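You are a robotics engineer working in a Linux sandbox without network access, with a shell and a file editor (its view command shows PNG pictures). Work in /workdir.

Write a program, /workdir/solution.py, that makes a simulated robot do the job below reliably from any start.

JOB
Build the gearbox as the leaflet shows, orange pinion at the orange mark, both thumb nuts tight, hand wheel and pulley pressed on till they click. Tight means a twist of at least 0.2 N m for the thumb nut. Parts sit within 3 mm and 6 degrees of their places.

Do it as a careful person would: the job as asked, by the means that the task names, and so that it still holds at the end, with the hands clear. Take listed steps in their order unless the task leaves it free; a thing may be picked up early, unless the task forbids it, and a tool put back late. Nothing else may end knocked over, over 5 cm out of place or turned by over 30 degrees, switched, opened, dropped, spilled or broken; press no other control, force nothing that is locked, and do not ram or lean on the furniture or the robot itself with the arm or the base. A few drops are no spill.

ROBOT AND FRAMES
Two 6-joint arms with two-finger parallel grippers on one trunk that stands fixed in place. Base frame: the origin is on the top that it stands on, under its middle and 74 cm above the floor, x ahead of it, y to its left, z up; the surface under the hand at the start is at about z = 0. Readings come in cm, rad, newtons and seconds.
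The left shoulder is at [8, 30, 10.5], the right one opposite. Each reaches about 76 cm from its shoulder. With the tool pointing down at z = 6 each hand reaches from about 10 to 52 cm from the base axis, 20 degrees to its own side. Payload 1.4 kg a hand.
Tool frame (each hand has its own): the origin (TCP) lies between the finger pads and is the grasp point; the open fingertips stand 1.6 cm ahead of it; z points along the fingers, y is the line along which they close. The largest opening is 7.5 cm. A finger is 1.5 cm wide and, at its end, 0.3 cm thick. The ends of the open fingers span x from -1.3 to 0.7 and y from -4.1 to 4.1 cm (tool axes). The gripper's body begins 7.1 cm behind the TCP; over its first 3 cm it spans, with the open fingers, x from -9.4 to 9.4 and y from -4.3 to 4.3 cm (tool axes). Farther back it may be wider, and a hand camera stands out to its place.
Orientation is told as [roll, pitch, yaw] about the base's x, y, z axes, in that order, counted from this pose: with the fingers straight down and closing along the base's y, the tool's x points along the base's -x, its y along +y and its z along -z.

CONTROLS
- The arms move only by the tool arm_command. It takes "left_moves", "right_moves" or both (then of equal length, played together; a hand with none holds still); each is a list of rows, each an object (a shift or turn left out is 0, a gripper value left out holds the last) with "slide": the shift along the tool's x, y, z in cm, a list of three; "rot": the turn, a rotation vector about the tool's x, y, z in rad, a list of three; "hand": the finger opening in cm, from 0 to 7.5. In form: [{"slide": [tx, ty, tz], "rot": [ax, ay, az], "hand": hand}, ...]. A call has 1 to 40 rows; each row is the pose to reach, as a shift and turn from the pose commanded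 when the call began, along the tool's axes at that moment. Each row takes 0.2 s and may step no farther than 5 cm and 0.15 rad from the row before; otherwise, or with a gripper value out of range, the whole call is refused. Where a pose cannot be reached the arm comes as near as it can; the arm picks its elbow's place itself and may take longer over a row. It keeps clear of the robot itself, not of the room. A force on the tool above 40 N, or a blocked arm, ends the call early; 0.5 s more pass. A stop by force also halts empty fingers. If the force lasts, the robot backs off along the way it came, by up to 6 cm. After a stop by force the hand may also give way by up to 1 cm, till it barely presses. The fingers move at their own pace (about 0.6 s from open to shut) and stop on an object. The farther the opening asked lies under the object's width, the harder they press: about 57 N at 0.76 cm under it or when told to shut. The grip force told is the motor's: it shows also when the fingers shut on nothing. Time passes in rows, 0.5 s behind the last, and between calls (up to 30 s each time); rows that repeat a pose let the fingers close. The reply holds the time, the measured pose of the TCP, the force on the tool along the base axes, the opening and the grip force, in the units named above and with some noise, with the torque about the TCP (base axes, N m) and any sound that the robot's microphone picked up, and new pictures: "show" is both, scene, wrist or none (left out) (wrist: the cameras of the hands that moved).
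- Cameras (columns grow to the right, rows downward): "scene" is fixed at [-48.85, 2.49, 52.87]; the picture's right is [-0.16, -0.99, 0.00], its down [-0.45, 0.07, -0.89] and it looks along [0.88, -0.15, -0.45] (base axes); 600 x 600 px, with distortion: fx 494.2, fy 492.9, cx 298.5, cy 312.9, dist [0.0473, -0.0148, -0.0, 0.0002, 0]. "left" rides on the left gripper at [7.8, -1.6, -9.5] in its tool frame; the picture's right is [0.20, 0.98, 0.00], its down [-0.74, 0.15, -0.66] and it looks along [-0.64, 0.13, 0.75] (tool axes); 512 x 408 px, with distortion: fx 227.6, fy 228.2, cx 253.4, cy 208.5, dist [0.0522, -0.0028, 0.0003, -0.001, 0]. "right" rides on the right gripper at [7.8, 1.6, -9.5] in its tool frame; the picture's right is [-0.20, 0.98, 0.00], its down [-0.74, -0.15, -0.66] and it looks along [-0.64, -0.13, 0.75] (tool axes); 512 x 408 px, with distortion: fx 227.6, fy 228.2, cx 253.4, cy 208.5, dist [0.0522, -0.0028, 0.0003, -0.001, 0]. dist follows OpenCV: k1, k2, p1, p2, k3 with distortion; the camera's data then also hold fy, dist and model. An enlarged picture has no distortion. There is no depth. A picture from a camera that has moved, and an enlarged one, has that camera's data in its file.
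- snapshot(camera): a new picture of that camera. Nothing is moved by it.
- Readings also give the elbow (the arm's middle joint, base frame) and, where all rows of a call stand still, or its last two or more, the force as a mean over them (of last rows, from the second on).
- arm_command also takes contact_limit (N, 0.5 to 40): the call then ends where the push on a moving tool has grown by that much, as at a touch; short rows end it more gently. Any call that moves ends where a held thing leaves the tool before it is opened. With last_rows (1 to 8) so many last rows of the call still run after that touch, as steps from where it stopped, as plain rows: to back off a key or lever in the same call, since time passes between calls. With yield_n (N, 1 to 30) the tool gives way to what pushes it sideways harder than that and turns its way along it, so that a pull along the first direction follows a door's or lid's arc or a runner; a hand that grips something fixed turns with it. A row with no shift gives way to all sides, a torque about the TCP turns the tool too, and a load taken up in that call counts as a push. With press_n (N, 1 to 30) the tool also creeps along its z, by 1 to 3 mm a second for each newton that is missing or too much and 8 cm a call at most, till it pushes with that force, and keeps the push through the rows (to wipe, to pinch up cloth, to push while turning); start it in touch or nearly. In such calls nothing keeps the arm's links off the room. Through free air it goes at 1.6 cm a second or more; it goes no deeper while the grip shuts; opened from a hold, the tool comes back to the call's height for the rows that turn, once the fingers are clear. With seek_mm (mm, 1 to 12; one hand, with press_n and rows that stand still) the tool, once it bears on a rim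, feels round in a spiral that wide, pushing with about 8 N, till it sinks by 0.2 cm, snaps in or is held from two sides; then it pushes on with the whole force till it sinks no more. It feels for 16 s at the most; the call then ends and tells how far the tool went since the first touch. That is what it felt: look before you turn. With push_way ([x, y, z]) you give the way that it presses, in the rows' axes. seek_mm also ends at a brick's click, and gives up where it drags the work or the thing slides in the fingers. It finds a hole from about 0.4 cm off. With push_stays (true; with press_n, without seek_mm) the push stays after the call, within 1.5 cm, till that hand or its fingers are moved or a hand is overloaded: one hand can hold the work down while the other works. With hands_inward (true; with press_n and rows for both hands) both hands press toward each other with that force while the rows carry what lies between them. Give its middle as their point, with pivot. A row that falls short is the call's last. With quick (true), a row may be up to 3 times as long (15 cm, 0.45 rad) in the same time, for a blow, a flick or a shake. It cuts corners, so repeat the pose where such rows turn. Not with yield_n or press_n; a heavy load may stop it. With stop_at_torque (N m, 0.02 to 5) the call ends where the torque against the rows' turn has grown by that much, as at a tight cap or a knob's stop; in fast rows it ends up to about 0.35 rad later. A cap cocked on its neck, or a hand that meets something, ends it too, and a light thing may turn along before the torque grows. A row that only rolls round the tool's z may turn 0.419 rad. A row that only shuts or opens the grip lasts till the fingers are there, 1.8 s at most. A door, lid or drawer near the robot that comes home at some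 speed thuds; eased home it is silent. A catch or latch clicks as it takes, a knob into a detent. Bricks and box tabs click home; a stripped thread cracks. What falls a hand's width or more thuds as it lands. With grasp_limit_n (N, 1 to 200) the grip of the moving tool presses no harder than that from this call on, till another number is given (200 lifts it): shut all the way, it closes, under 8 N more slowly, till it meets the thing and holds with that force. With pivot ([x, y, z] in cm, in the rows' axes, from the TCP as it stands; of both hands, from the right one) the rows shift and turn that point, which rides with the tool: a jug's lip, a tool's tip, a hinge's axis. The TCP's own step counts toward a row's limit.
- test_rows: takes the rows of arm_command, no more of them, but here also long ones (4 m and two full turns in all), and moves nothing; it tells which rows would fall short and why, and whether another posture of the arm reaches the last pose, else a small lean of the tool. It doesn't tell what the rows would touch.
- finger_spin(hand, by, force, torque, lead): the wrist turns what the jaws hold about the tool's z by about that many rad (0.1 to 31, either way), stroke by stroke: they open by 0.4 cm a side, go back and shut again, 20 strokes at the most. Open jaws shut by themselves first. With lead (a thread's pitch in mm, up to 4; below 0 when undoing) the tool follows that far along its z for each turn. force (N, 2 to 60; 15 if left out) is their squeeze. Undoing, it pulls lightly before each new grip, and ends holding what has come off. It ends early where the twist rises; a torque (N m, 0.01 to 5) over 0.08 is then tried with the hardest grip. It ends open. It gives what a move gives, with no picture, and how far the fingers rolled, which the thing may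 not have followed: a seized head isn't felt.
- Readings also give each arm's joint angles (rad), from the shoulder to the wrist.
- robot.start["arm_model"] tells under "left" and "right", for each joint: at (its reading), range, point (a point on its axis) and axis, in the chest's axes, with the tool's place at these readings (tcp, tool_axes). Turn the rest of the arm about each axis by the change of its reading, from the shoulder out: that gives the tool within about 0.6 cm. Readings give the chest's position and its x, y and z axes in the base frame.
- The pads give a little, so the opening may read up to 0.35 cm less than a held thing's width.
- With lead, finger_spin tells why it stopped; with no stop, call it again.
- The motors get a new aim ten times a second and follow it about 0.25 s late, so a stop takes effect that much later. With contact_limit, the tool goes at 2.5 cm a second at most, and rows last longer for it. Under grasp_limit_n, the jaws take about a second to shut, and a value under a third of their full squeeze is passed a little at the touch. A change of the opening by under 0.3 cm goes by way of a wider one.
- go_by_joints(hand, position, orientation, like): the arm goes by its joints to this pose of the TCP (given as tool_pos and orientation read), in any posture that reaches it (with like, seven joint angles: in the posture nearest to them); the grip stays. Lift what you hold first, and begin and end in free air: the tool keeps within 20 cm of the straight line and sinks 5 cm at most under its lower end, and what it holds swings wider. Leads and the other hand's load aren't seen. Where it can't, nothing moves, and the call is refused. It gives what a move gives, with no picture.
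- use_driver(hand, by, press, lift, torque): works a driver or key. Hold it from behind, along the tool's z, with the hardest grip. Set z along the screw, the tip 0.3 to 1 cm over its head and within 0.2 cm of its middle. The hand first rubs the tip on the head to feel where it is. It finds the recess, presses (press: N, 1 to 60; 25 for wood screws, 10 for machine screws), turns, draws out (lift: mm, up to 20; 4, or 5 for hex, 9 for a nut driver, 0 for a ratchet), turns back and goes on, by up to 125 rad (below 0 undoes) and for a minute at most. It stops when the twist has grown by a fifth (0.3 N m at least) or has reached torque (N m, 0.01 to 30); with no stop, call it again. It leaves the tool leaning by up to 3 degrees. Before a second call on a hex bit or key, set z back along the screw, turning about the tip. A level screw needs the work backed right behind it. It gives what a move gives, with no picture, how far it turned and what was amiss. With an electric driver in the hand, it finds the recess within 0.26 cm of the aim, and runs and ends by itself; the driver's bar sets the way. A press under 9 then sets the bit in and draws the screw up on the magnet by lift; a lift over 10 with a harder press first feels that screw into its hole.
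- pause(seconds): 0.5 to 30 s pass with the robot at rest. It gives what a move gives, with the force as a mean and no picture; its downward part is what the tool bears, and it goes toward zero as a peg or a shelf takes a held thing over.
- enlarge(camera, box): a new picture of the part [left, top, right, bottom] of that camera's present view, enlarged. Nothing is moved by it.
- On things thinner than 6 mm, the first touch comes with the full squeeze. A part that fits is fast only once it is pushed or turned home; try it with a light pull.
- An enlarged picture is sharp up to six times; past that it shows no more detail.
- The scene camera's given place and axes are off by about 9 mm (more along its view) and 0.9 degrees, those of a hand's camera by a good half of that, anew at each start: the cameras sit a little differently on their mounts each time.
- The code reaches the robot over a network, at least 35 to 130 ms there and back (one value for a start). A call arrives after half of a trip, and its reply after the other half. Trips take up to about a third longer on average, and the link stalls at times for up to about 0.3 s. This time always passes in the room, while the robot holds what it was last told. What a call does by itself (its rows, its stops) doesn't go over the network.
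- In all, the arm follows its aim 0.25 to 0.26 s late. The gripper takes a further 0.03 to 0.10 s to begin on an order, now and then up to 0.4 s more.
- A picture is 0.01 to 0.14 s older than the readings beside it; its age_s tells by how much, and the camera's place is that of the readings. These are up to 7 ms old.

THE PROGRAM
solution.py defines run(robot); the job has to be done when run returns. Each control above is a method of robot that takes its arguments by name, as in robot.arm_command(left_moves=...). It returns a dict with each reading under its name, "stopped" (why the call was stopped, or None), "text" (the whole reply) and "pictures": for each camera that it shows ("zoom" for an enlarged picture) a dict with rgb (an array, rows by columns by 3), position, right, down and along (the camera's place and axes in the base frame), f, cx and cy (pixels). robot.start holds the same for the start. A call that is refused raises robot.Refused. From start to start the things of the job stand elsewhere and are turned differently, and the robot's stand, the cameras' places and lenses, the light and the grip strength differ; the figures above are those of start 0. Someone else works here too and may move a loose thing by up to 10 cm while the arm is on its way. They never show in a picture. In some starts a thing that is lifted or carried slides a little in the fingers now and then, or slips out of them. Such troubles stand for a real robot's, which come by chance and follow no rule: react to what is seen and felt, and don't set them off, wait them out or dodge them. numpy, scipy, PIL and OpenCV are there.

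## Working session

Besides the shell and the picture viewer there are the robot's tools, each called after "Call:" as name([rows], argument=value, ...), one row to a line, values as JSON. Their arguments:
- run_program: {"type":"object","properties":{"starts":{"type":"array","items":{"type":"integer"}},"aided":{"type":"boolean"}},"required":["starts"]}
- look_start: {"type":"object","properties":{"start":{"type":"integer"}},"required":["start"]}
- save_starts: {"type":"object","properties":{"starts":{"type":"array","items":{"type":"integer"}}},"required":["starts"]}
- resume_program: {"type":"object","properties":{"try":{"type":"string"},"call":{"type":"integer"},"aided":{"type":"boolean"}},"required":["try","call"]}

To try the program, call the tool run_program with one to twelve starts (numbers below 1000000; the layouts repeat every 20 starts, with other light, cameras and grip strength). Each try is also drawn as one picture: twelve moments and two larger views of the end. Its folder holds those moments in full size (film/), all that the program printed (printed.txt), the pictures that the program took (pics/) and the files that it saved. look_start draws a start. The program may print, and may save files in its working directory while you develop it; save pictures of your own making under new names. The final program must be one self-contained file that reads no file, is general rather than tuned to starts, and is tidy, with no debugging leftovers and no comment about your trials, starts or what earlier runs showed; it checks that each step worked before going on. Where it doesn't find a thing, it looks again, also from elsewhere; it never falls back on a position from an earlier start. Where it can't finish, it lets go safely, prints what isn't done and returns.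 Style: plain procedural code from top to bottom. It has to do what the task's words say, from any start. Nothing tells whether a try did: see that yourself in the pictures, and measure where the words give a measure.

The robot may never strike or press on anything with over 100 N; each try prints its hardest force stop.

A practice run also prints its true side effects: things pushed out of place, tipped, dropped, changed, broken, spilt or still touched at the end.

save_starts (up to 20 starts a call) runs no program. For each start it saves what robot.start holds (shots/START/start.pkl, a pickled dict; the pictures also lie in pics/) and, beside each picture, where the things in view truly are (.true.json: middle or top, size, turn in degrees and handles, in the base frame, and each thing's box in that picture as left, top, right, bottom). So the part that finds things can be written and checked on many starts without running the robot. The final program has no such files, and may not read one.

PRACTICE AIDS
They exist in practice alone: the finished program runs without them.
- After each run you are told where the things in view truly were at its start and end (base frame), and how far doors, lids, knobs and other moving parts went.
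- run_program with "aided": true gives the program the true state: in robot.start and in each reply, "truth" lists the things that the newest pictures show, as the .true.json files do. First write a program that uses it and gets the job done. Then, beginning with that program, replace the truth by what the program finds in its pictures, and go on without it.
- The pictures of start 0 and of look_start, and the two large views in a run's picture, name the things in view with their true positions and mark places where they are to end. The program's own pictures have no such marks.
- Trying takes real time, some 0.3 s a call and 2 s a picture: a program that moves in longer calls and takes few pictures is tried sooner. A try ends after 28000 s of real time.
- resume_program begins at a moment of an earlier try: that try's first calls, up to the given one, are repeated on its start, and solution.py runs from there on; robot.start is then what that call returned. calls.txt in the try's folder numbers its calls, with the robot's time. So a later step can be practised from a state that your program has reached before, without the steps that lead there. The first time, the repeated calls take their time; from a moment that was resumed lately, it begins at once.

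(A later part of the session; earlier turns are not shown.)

View /workdir/pics/m0.png

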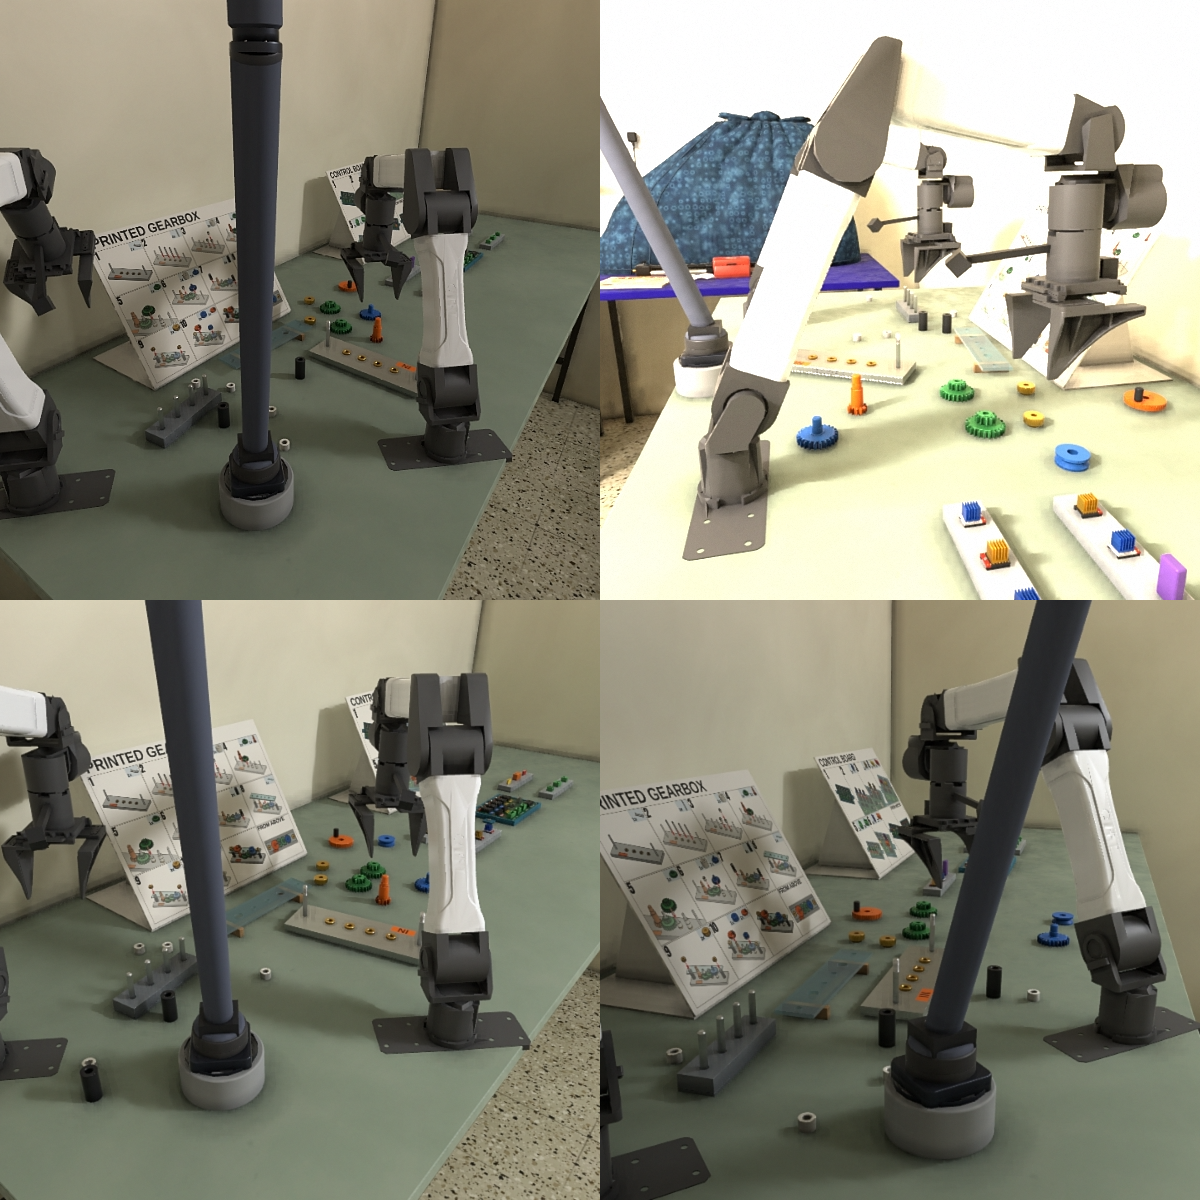

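View /workdir/pics/m4.png

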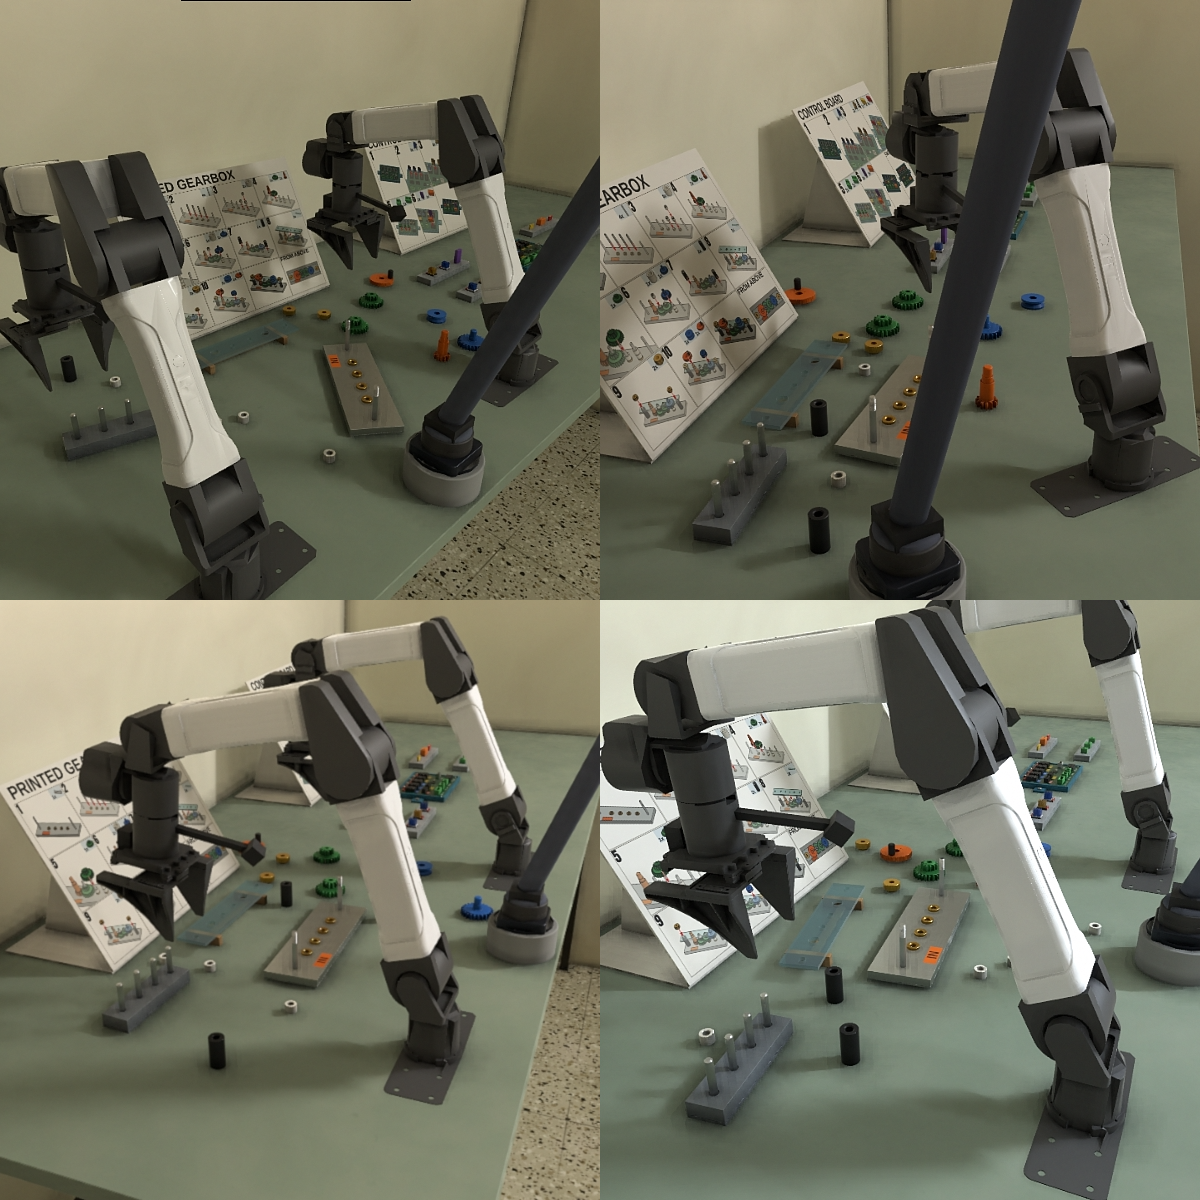

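View /workdir/pics/m8.png

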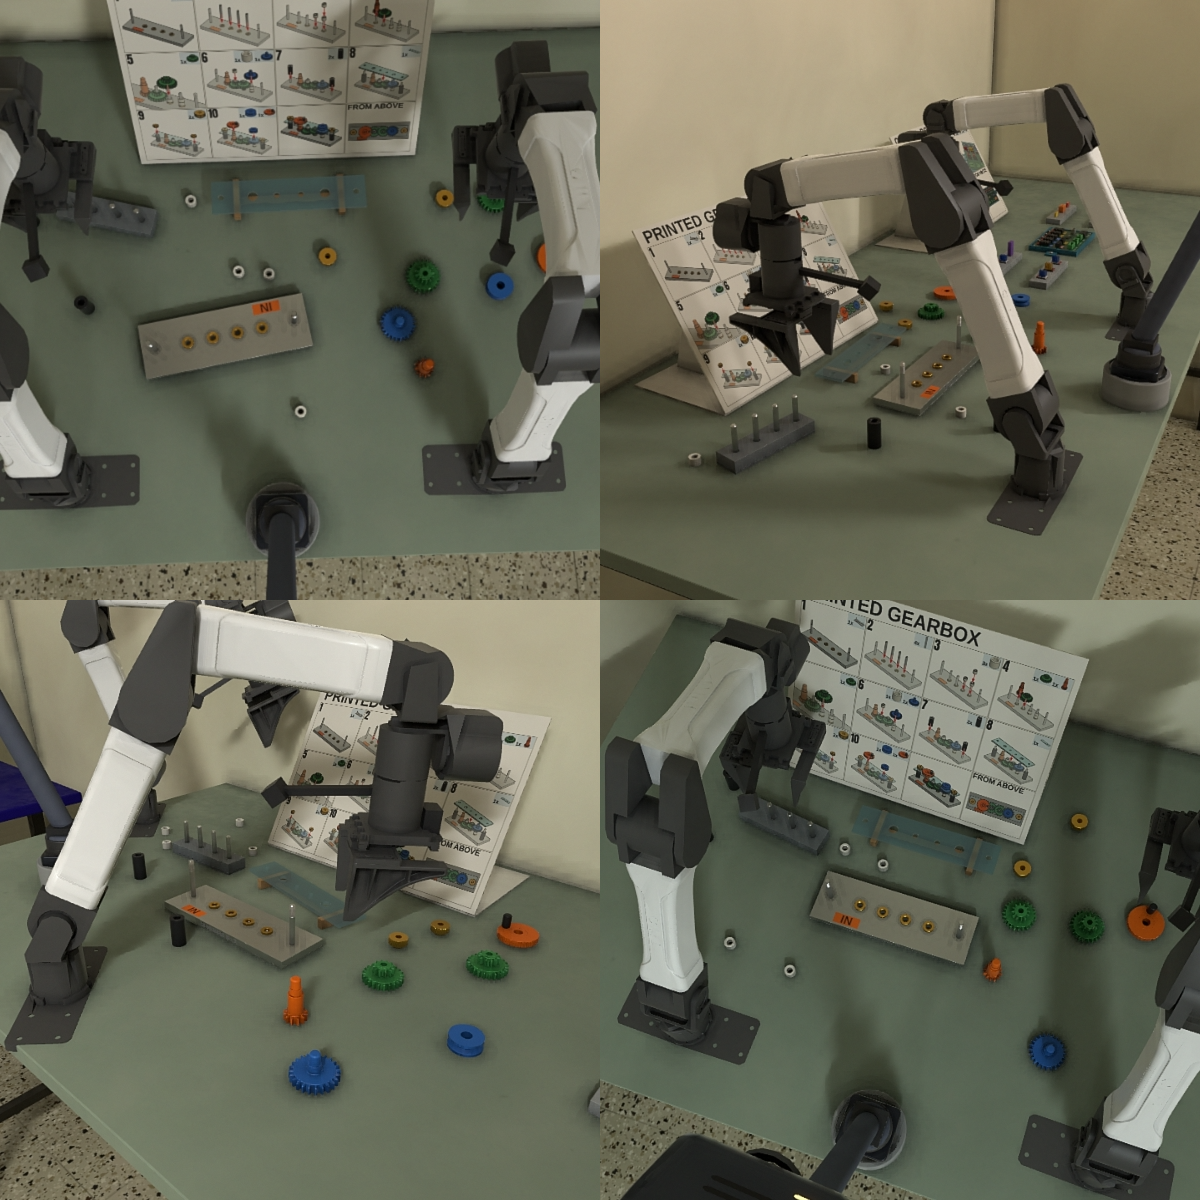

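View /workdir/pics/m12.png

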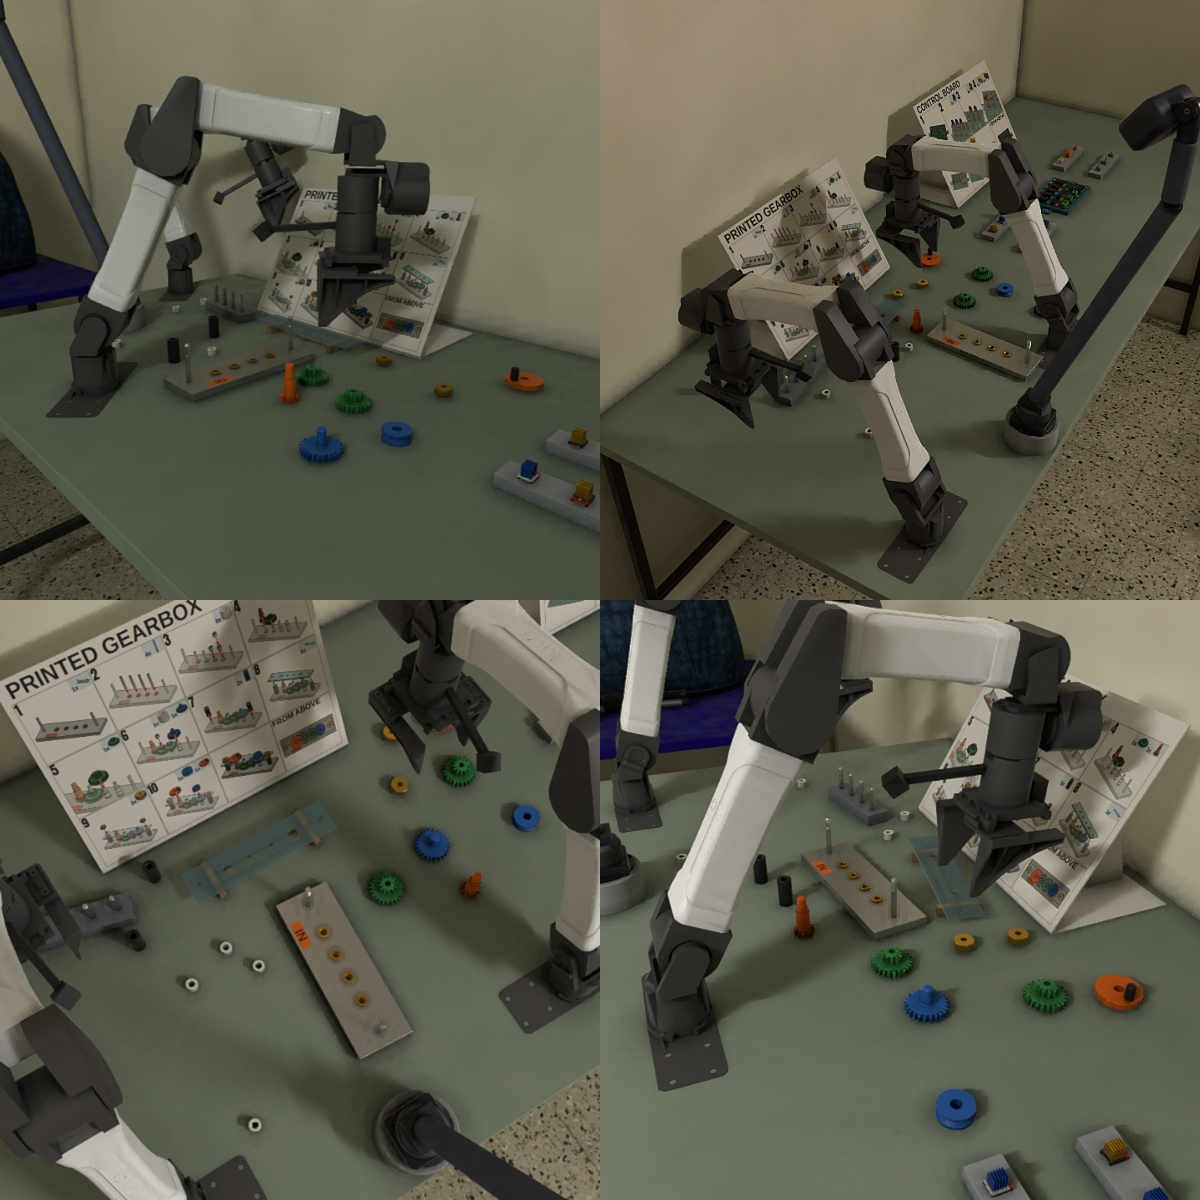

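View /workdir/pics/m16.png

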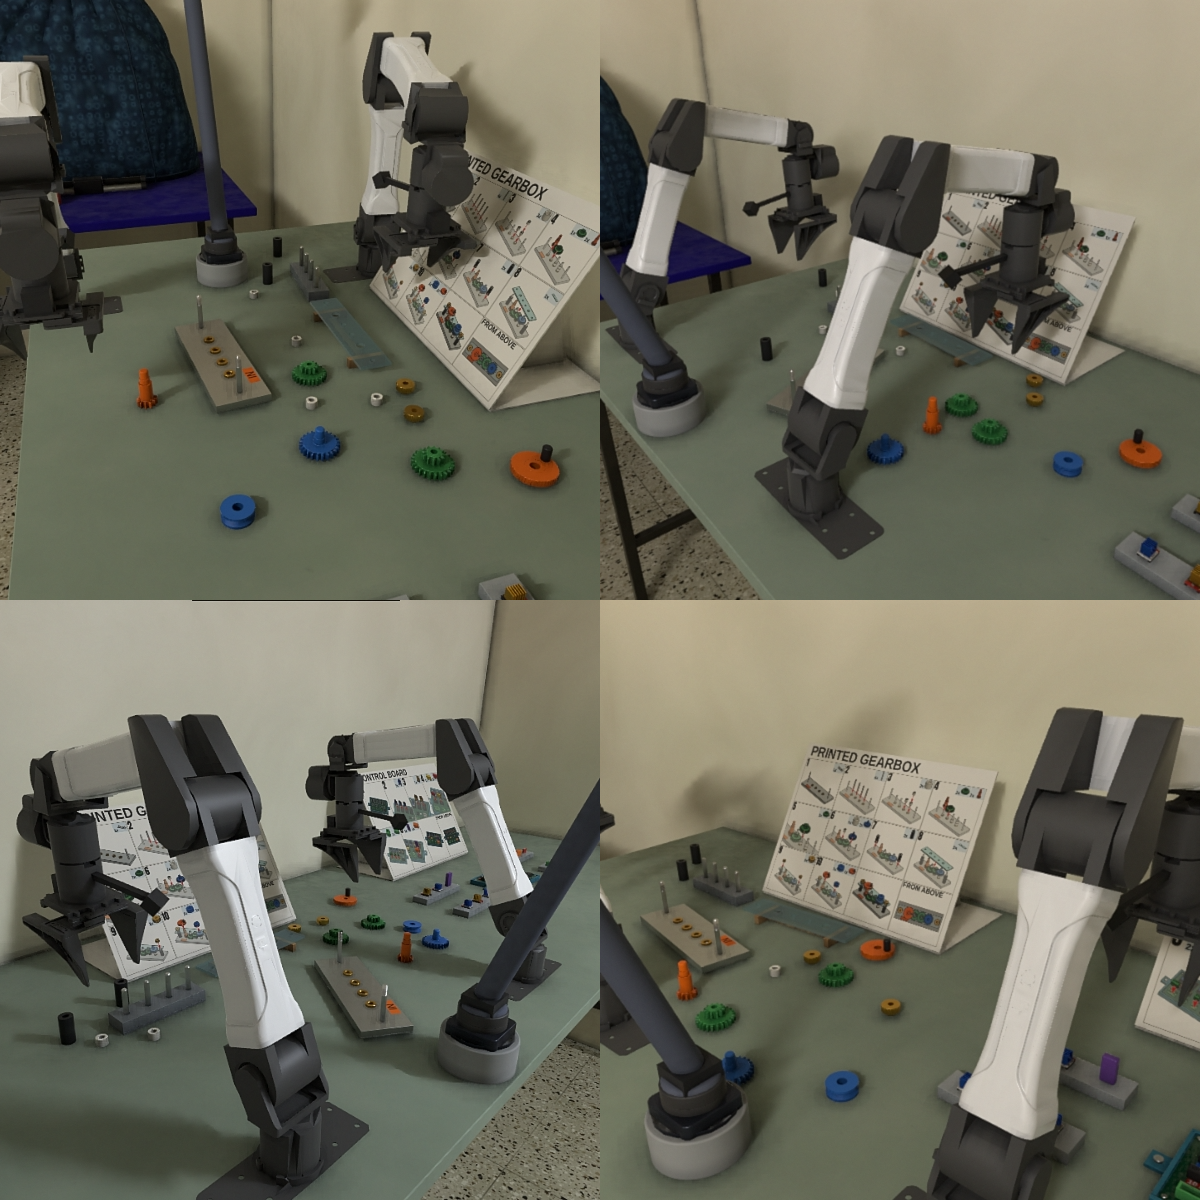

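```bash
cd /workdir && cat > solution.py <<'EOF'
import numpy as np, cv2
def run(robot):
    print(robot.start.keys())
    for t in robot.start.get("truth", []): print(t)
    boxes=[[160,140,400,380],[195,155,295,255],[290,165,390,265],[170,195,270,295],[265,210,365,310],[160,230,260,330],[255,255,355,355]]
    for i,b in enumerate(boxes):
        r=robot.enlarge(camera="scene",box=b)
        p=r["pictures"]["zoom"]
        print({k:(v if k!='rgb' else v.shape) for k,v in p.items()})
    print(r["text"])
EOF
```

```text
(no output)
```

Call:
run_program(starts=[19], aided=true)

```text
start 19: the program ran to its end; ended at 1 s after 7 calls; force stops 0; side effects: none; picture: runs/002_start19/film.png
truly, at the start (base frame, cm): gearbox base middle [27.1, 40.9, 3.7], turned 80.0 degrees; steel axle middle [42.7, 58.5, 3.2], turned -93.0 degrees; steel axle middle [42.5, 54.9, 3.2], turned -93.0 degrees; steel axle middle [42.4, 51.3, 3.2], turned -93.0 degrees; steel axle middle [42.2, 47.7, 3.2], turned -93.0 degrees; short spacer middle [15.4, 54.2, 0.6], turned -115.0 degrees; short spacer middle [17.1, 48.1, 0.6], turned -126.0 degrees; short spacer middle [28.0, 21.1, 0.6], turned -128.0 degrees; pillar sleeve middle [49.6, 71.7, 2.0], turned -133.0 degrees; pillar sleeve middle [42.1, 65.5, 2.0], turned -55.0 degrees; input pinion middle [16.0, 26.0, 2.8], turned -97.0 degrees; double gear middle [32.7, 13.0, 1.2], turned 107.0 degrees; double gear middle [14.6, 17.5, 1.2], turned 157.0 degrees; output gear middle [8.9, 6.6, 1.6], turned 126.0 degrees; acrylic cover middle [41.3, 29.7, 1.9], turned -85.0 degrees; thumb nut middle [34.3, 19.7, 0.7], turned -104.0 degrees
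truly, at the end (base frame, cm): gearbox base middle [27.1, 40.9, 3.7], turned 80.0 degrees; steel axle middle [42.7, 58.5, 3.2], turned -93.0 degrees; steel axle middle [42.5, 54.9, 3.2], turned -93.0 degrees; steel axle middle [42.4, 51.3, 3.2], turned -93.0 degrees; steel axle middle [42.2, 47.7, 3.2], turned -93.0 degrees; short spacer middle [15.4, 54.2, 0.6], turned -115.0 degrees; short spacer middle [17.1, 48.1, 0.6], turned -126.0 degrees; short spacer middle [28.0, 21.1, 0.6], turned -128.0 degrees; pillar sleeve middle [49.6, 71.7, 2.0], turned -133.0 degrees; pillar sleeve middle [42.1, 65.5, 2.0], turned -55.0 degrees; input pinion middle [16.0, 26.0, 2.8], turned -97.0 degrees; double gear middle [32.7, 13.0, 1.2], turned 107.0 degrees; double gear middle [14.6, 17.5, 1.2], turned 157.0 degrees; output gear middle [8.9, 6.6, 1.6], turned 126.0 degrees; acrylic cover middle [41.3, 29.7, 1.9], turned -85.0 degrees; thumb nut middle [34.3, 19.7, 0.7], turned -104.0 degrees
[0.0, 5.6]}
{'name': 'double gear', 'centre': [32.7, 13.0, 1.2], 'size': [5.2, 5.2, 2.4], 'yaw': 107.0, 'tilt': 0, 'foot_top_z': [0.0, 2.4]}
{'name': 'double gear', 'centre': [14.6, 17.5, 1.2], 'size': [5.2, 5.2, 2.4], 'yaw': 157.0, 'tilt': 0, 'foot_top_z': [0.0, 2.4]}
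{'name': 'output gear', 'centre': [8.9, 6.6, 1.6], 'size': [5.2, 5.2, 3.2], 'yaw': 126.0, 'tilt': 0, 'foot_top_z': [0.0, 3.2]}
{'name': 'acrylic cover', 'centre': [41.3, 29.7, 1.9], 'size': [23.2, 5.0, 0.5], 'yaw': -85.0, 'tilt': 0, 'foot_top_z': [1.6, 2.1]}
{'name': 'thumb nut', 'centre': [34.3, 19.7, 0.7], 'size': [2.6, 2.6, 1.4], 'yaw': -104.0, 'tilt': 0, 'foot_top_z': [0.0, 1.4]}
{'position': array([-28.63, -51.91,  51.62]), 'right': array([ 0.6505, -0.7595,  0.    ]), 'down': array([-0.3098, -0.2653, -0.913 ]), 'along': array([ 0.6934,  0.594 , -0.4079]), 'f': 1710.5, 'cx': 345.9, 'cy': 431.8, 'age_s': 0.091, 'rgb': (600, 600, 3)}
{'position': array([-28.63, -51.91,  51.62]), 'right': array([ 0.6505, -0.7595,  0.    ]), 'down': array([-0.3098, -0.2653, -0.913 ]), 'along': array([ 0.6934,  0.594 , -0.4079]), 'f': 4109.7, 'cx': 620.6, 'cy': 947.9, 'age_s': 0.098, 'rgb': (600, 600, 3)}
{'position': array([-28.63, -51.91,  51.62]), 'right': array([ 0.6505, -0.7595,  0.    ]), 'down': array([-0.3098, -0.2653, -0.913 ]), 'along': array([ 0.6934,  0.594 , -0.4079]), 'f': 4109.7, 'cx': 51.0, 'cy': 887.9, 'age_s': 0.106, 'rgb': (600, 600, 3)}
{'position': array([-28.63, -51.91,  51.62]), 'right': array([ 0.6505, -0.7595,  0.    ]), 'down': array([-0.3098, -0.2653, -0.913 ]), 'along': array([ 0.6934,  0.594 , -0.4079]), 'f': 4099.5, 'cx': 769.2, 'cy': 707.0, 'age_s': 0.103, 'rgb': (600, 600, 3)}
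{'position': array([-28.63, -51.91,  51.62]), 'right': array([ 0.6505, -0.7595,  0.    ]), 'down': array([-0.3098, -0.2653, -0.913 ]), 'along': array([ 0.6934,  0.594 , -0.4079]), 'f': 4102.9, 'cx': 201.2, 'cy': 617.4, 'age_s': 0.11, 'rgb': (600, 600, 3)}
{'position': array([-28.63, -51.91,  51.62]), 'right': array([ 0.6505, -0.7595,  0.    ]), 'down': array([-0.3098, -0.2653, -0.913 ]), 'along': array([ 0.6934,  0.594 , -0.4079]), 'f': 4099.5, 'cx': 829.2, 'cy': 497.3, 'age_s': 0.108, 'rgb': (600, 600, 3)}
{'position': array([-28.63, -51.91,  51.62]), 'right': array([ 0.6505, -0.7595,  0.    ]), 'down': array([-0.3098, -0.2653, -0.913 ]), 'along': array([ 0.6934,  0.594 , -0.4079]), 'f': 4096.1, 'cx': 261.1, 'cy': 347.1, 'age_s': 0.105, 'rgb': (600, 600, 3)}
5.98 times; it has an f, cx and cy of its own
```

```bash
cd /workdir && ls -R runs/002_start19; cat runs/002_start19/calls.txt; python3 -c "
import cv2,glob,numpy as np
f=sorted(glob.glob('runs/002_start19/pics/*zoom*.png'))
print(f)
ims=[cv2.imread(x) for x in f]
cv2.imwrite('pics/leaf.png',np.vstack([np.hstack(ims[1:3]),np.hstack(ims[3:5]),np.hstack(ims[5:7])]))
"
```

```text
runs/002_start19:
calls.txt
film
film.png
pics
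printed.txt
solution.py

runs/002_start19/film:
00_0s.png
01_0s.png
02_0s.png
03_0s.png
04_0s.png
05_0s.png
06_1s.png
07_1s.png
08_1s.png
09_1s.png
10_1s.png
11_1s.png

runs/002_start19/pics:
000_left.json
000_left.png
000_right.json
000_right.png
000_scene.json
000_scene.png
001_zoom.json
001_zoom.png
002_zoom.json
002_zoom.png
003_zoom.json
003_zoom.png
004_zoom.json
004_zoom.png
005_zoom.json
005_zoom.png
006_zoom.json
006_zoom.png
007_zoom.json
007_zoom.png
1 0.1 s enlarge
2 0.2 s enlarge
3 0.4 s enlarge
4 0.5 s enlarge
5 0.6 s enlarge
6 0.8 s enlarge
7 0.9 s enlarge
['runs/002_start19/pics/001_zoom.png', 'runs/002_start19/pics/002_zoom.png', 'runs/002_start19/pics/003_zoom.png', 'runs/002_start19/pics/004_zoom.png', 'runs/002_start19/pics/005_zoom.png', 'runs/002_start19/pics/006_zoom.png', 'runs/002_start19/pics/007_zoom.png']
```

View /workdir/pics/leaf.png

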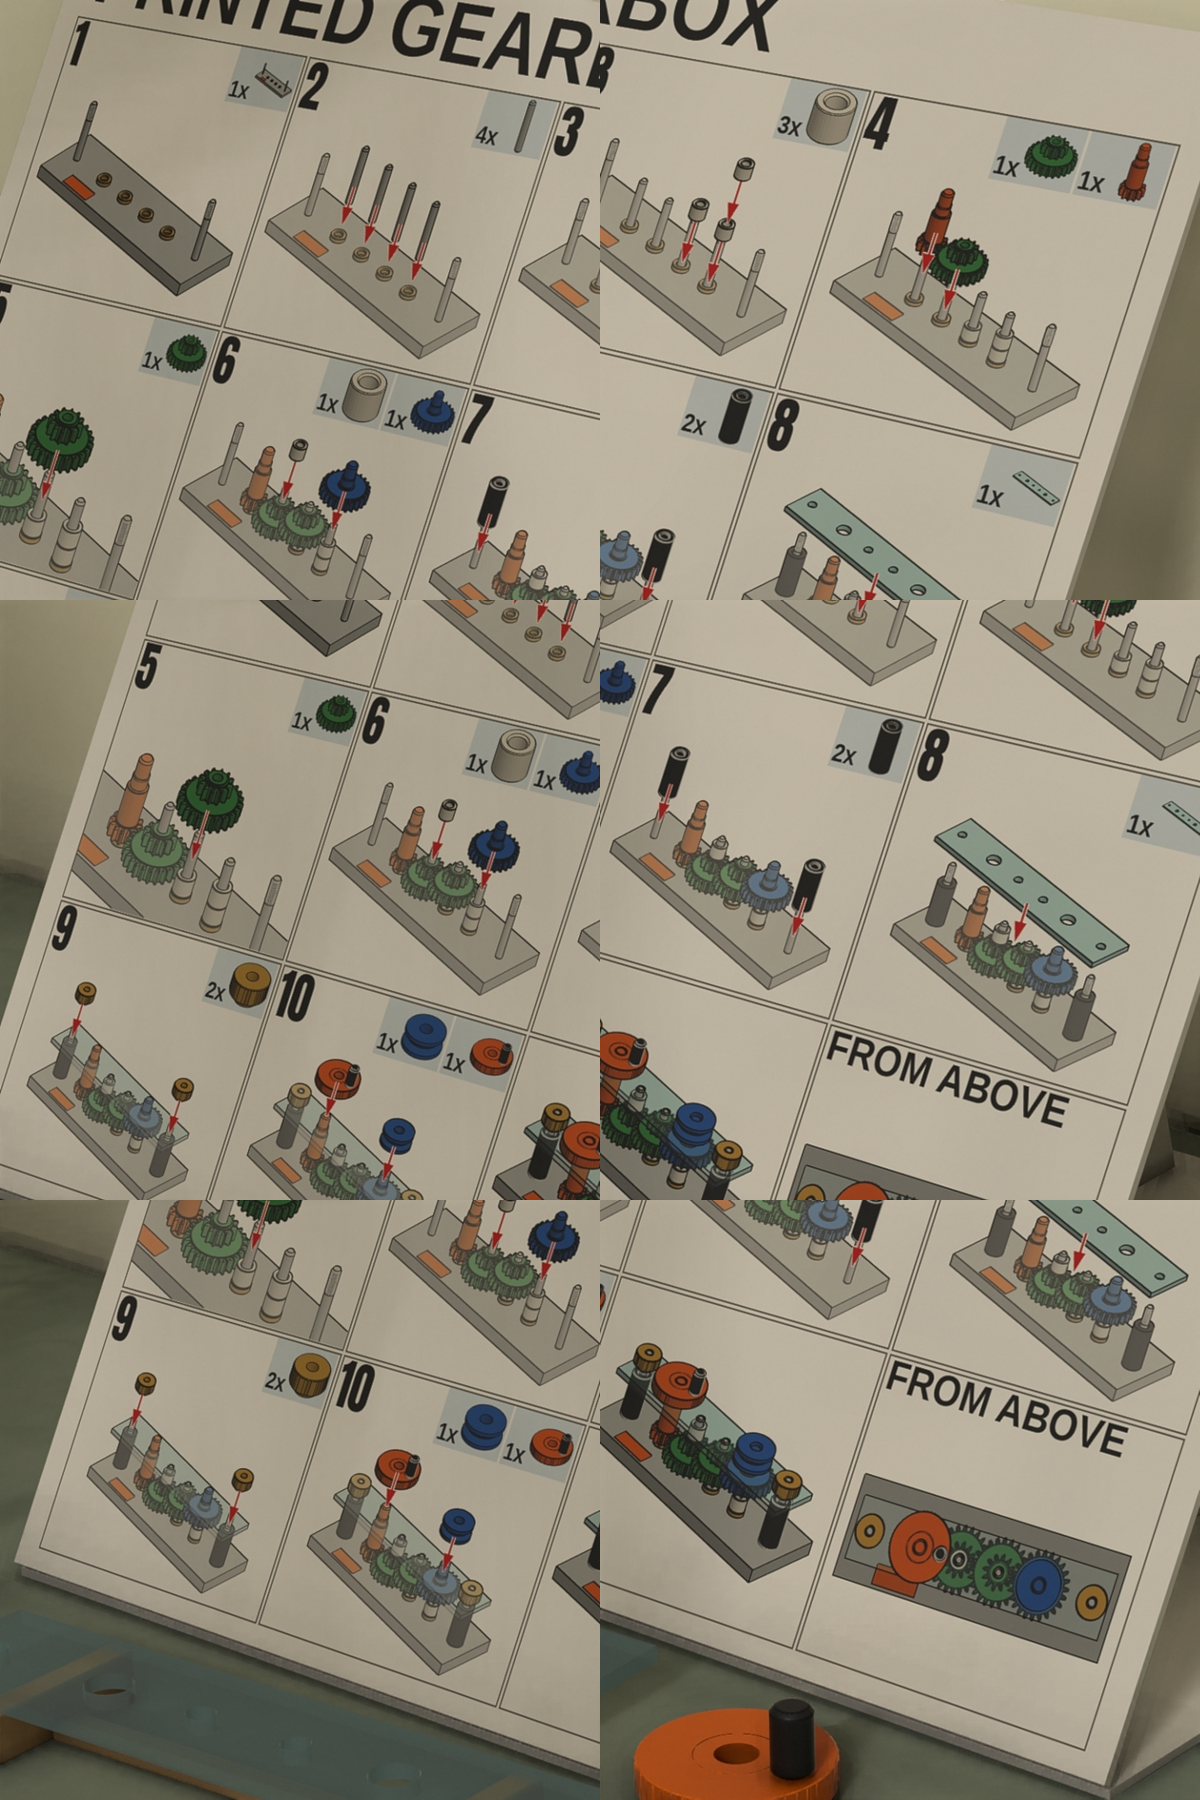

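```bash
mkdir -p /workdir/dev && cd /workdir && cat > dev/lib0.py <<'EOF'
import numpy as np, cv2, time, pickle, os
from scipy.spatial.transform import Rotation as Rot
R0=np.diag([-1.,1,-1])
def rpy2R(o): return Rot.from_euler('xyz',o).as_matrix()@R0
def R2rpy(R): return Rot.from_matrix(R@R0).as_euler('xyz')
def rv(R): return Rot.from_matrix(R).as_rotvec()
def ex(v): return Rot.from_rotvec(v).as_matrix()
LOG=[]
class S: pass
def init(robot):
    S.robot=robot; S.last=robot.start; S.cmd={}
    for h in('left','right'):
        S.cmd[h]=meas(h)
    LOG.append(('start',{},robot.start))
def meas(h): return np.array(S.last[h+'_tool_pos'],float), rpy2R(S.last[h+'_orientation'])
def call(name,tag=None,**kw):
    t=time.time()
    r=getattr(S.robot,name)(**kw)
    if 'left_tool_pos' in r: S.last=r
    r['wall']=time.time()-t; r['cmd']=dict(S.cmd); r['tag']=tag
    LOG.append((name,kw,r))
    return r
def move(h,p,R=None,hand=None,step=3.0,rstep=0.12,hold=0,tag=None,**kw):
    p0,Ra=S.cmd[h]; p=np.array(p,float)
    if R is None: R=Ra
    d=Ra.T@(p-p0); w=rv(Ra.T@R)
    n=int(max(1,np.ceil(np.linalg.norm(d)/step),np.ceil(np.linalg.norm(w)/rstep)))
    if n+hold>40:
        move(h,(p0+p)/2,Ra@ex(w/2),hand,step,rstep,0,tag,**kw)
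        return move(h,p,R,hand,step,rstep,hold,tag,**kw)
    rows=[{'slide':list(map(float,d*min(i,n)/n)),'rot':list(map(float,w*min(i,n)/n))} for i in range(1,n+1+hold)]
    if hand is not None:
        for r in rows: r['hand']=hand
    S.cmd[h]=(p,R)
    return call('arm_command',tag=tag,**{h+'_moves':rows},**kw)
def err(h):
    p,R=meas(h); pc,Rc=S.cmd[h]
    return np.round(p-pc,2), np.round(np.degrees(rv(R@Rc.T)),2)
def save(): pickle.dump(LOG,open('log.pkl','wb'))
EOF
cat > dev/e1.py <<'EOF'
def run(robot):
    init(robot)
    print(os.getcwd(), os.listdir('.'), os.path.exists('/workdir/dev'))
    h='left'
    def rep(t,r): print(t, 'wall %.2f'%r['wall'], r['time'], err(h), r[h+'_wrist_force'], r[h+'_joint angles'], r['stopped'])
    R=rpy2R([0,0,-0.8])
    r=move(h,[30,8,13],R); rep('go',r)
    print(r['text'])
    r=call('pause',seconds=1); rep('pause',r)
    r=call('pause',seconds=2); rep('pause',r)
    r=call('snapshot',camera=h,tag='s1'); print(r['wall'],r['text'])
    r=call('enlarge',camera=h,box=[128,0,384,204],tag='z1'); print(r['wall'],r['pictures']['zoom']['rgb'].shape)
    r=call('enlarge',camera=h,box=[200,60,285,145],tag='z2'); print(r['wall'],r['pictures']['zoom']['rgb'].shape)
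    for ax in range(3):
        for sgn in [1]*8+[-1]*12+[1]*4:
            d=np.zeros(3); d[ax]=0.1*sgn
            r=move(h,S.cmd[h][0]+d); print(ax,sgn,'wall %.2f'%r['wall'],r['time'],np.round(S.cmd[h][0],2),r[h+'_tool_pos'],r[h+'_orientation'],r[h+'_wrist_force'],r[h+'_joint angles'])
    save()
EOF
cat dev/lib0.py dev/e1.py > solution.py
```

```text
(no output)
```

Call:
run_program(starts=[8])

```text
start 8: the program ran to its end; ended at 62 s after 78 calls; force stops 0; side effects: none; picture: runs/003_start8/film.png
truly, at the start (base frame, cm): gearbox base middle [26.0, 7.7, 3.7], turned 100.0 degrees; steel axle middle [46.4, 30.3, 3.2], turned -104.0 degrees; steel axle middle [45.6, 26.8, 3.2], turned -104.0 degrees; steel axle middle [44.7, 23.3, 3.2], turned -104.0 degrees; steel axle middle [43.9, 19.8, 3.2], turned -104.0 degrees; short spacer middle [14.7, -2.9, 0.6], turned 117.0 degrees; short spacer middle [35.3, 1.1, 0.6], turned 124.0 degrees; short spacer middle [47.1, 12.6, 0.6], turned -58.0 degrees; short spacer middle [35.8, 5.6, 0.6], turned -23.0 degrees; pillar sleeve middle [31.0, 27.9, 2.0], turned -34.0 degrees; pillar sleeve middle [44.6, 36.4, 2.0], turned 39.0 degrees; input pinion middle [20.5, -21.1, 2.8], turned -116.0 degrees; double gear middle [34.3, -21.8, 1.2], turned -84.0 degrees; double gear middle [46.5, -33.4, 1.2], turned -67.0 degrees; output gear middle [27.2, -17.7, 1.6], turned -93.0 degrees; acrylic cover middle [47.2, -2.2, 1.9], turned -89.0 degrees
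truly, at the end (base frame, cm): gearbox base middle [26.0, 7.7, 3.7], turned 100.0 degrees; steel axle middle [46.4, 30.3, 3.2], turned -104.0 degrees; steel axle middle [45.6, 26.8, 3.2], turned -104.0 degrees; steel axle middle [44.7, 23.3, 3.2], turned -104.0 degrees; steel axle middle [43.9, 19.8, 3.2], turned -104.0 degrees; short spacer middle [14.7, -2.9, 0.6], turned 117.0 degrees; short spacer middle [35.3, 1.1, 0.6], turned 124.0 degrees; short spacer middle [47.1, 12.6, 0.6], turned -58.0 degrees; short spacer middle [35.8, 5.6, 0.6], turned -23.0 degrees; pillar sleeve middle [31.0, 27.9, 2.0], turned -34.0 degrees; pillar sleeve middle [44.6, 36.4, 2.0], turned 39.0 degrees; input pinion middle [20.5, -21.1, 2.8], turned -116.0 degrees; double gear middle [34.3, -21.8, 1.2], turned -84.0 degrees; double gear middle [46.5, -33.4, 1.2], turned -67.0 degrees; output gear middle [27.2, -17.7, 1.6], turned -93.0 degrees; acrylic cover middle [47.2, -2.2, 1.9], turned -89.0 degrees
-0.054]
2 1 wall 0.54 50.0 [30.   8.  13.8] [29.89, 7.98, 13.41] [-0.011, 0.003, -0.801] [-3.2, 3.5, -3.8] [0.747, 0.384, 0.0, 1.33, 1.431, 1.562, -0.054]
2 -1 wall 1.23 50.8 [30.   8.  13.7] [29.87, 7.96, 13.41] [-0.011, 0.003, -0.801] [-0.8, 0.7, -1.2] [0.747, 0.384, 0.0, 1.33, 1.431, 1.562, -0.054]
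2 -1 wall 0.63 51.5 [30.   8.  13.6] [29.87, 7.95, 13.41] [-0.011, 0.003, -0.801] [-0.9, 0.9, -1.8] [0.747, 0.384, 0.0, 1.33, 1.431, 1.562, -0.054]
2 -1 wall 0.63 52.3 [30.   8.  13.5] [29.88, 7.94, 13.41] [-0.011, 0.003, -0.801] [-0.6, 0.8, 0.2] [0.747, 0.384, 0.0, 1.33, 1.431, 1.562, -0.054]
2 -1 wall 0.62 53.1 [30.   8.  13.4] [29.89, 7.93, 13.41] [-0.011, 0.002, -0.801] [0.9, -0.1, 0.7] [0.749, 0.384, 0.0, 1.33, 1.429, 1.562, -0.054]
2 -1 wall 0.53 53.8 [30.   8.  13.3] [29.91, 7.95, 13.4] [-0.009, 0.002, -0.801] [1.9, -1.8, 1.0] [0.747, 0.384, 0.0, 1.332, 1.429, 1.562, -0.054]
2 -1 wall 0.46 54.6 [30.   8.  13.2] [29.9, 7.93, 13.39] [-0.009, 0.002, -0.801] [2.5, -1.9, 1.1] [0.747, 0.384, 0.0, 1.332, 1.429, 1.562, -0.054]
2 -1 wall 0.57 55.4 [30.   8.  13.1] [29.92, 7.96, 13.28] [-0.009, 0.002, -0.801] [2.6, -1.3, 2.7] [0.747, 0.384, 0.0, 1.335, 1.426, 1.562, -0.054]
2 -1 wall 1.25 56.1 [30.  8. 13.] [29.96, 7.89, 13.29] [-0.009, 0.0, -0.801] [2.4, -2.1, 3.3] [0.747, 0.384, 0.0, 1.335, 1.422, 1.562, -0.054]
2 -1 wall 0.66 56.9 [30.   8.  12.9] [29.97, 7.9, 13.15] [-0.009, 0.0, -0.801] [2.9, -2.7, 1.5] [0.747, 0.384, 0.0, 1.34, 1.417, 1.562, -0.054]
2 -1 wall 0.50 57.7 [30.   8.  12.8] [29.94, 7.91, 13.04] [-0.009, 0.002, -0.801] [4.0, -2.7, 2.5] [0.747, 0.382, 0.0, 1.346, 1.415, 1.562, -0.054]
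2 -1 wall 0.50 58.5 [30.   8.  12.7] [29.96, 7.92, 12.92] [-0.009, 0.0, -0.801] [2.8, -2.4, 3.2] [0.747, 0.382, 0.0, 1.349, 1.41, 1.562, -0.054]
2 -1 wall 0.53 59.2 [30.   8.  12.6] [29.95, 7.93, 12.75] [-0.009, 0.002, -0.801] [2.0, -1.7, 1.9] [0.747, 0.382, 0.0, 1.358, 1.403, 1.562, -0.054]
2 1 wall 0.50 60.0 [30.   8.  12.7] [29.95, 7.91, 12.75] [-0.009, 0.0, -0.801] [2.3, -1.8, 1.5] [0.747, 0.382, 0.0, 1.358, 1.403, 1.562, -0.054]
2 1 wall 0.48 60.8 [30.   8.  12.8] [29.96, 7.93, 12.75] [-0.009, 0.002, -0.801] [0.5, 0.0, 0.0] [0.747, 0.382, 0.0, 1.358, 1.403, 1.562, -0.054]
2 1 wall 1.08 61.6 [30.   8.  12.9] [29.96, 7.94, 12.75] [-0.009, 0.002, -0.801] [-0.2, -0.3, -0.2] [0.747, 0.382, 0.0, 1.358, 1.403, 1.562, -0.054]
2 1 wall 0.44 62.3 [30.  8. 13.] [29.96, 7.95, 12.76] [-0.009, 0.002, -0.801] [-0.8, 1.3, -1.4] [0.747, 0.384, 0.0, 1.356, 1.405, 1.562, -0.054]
```

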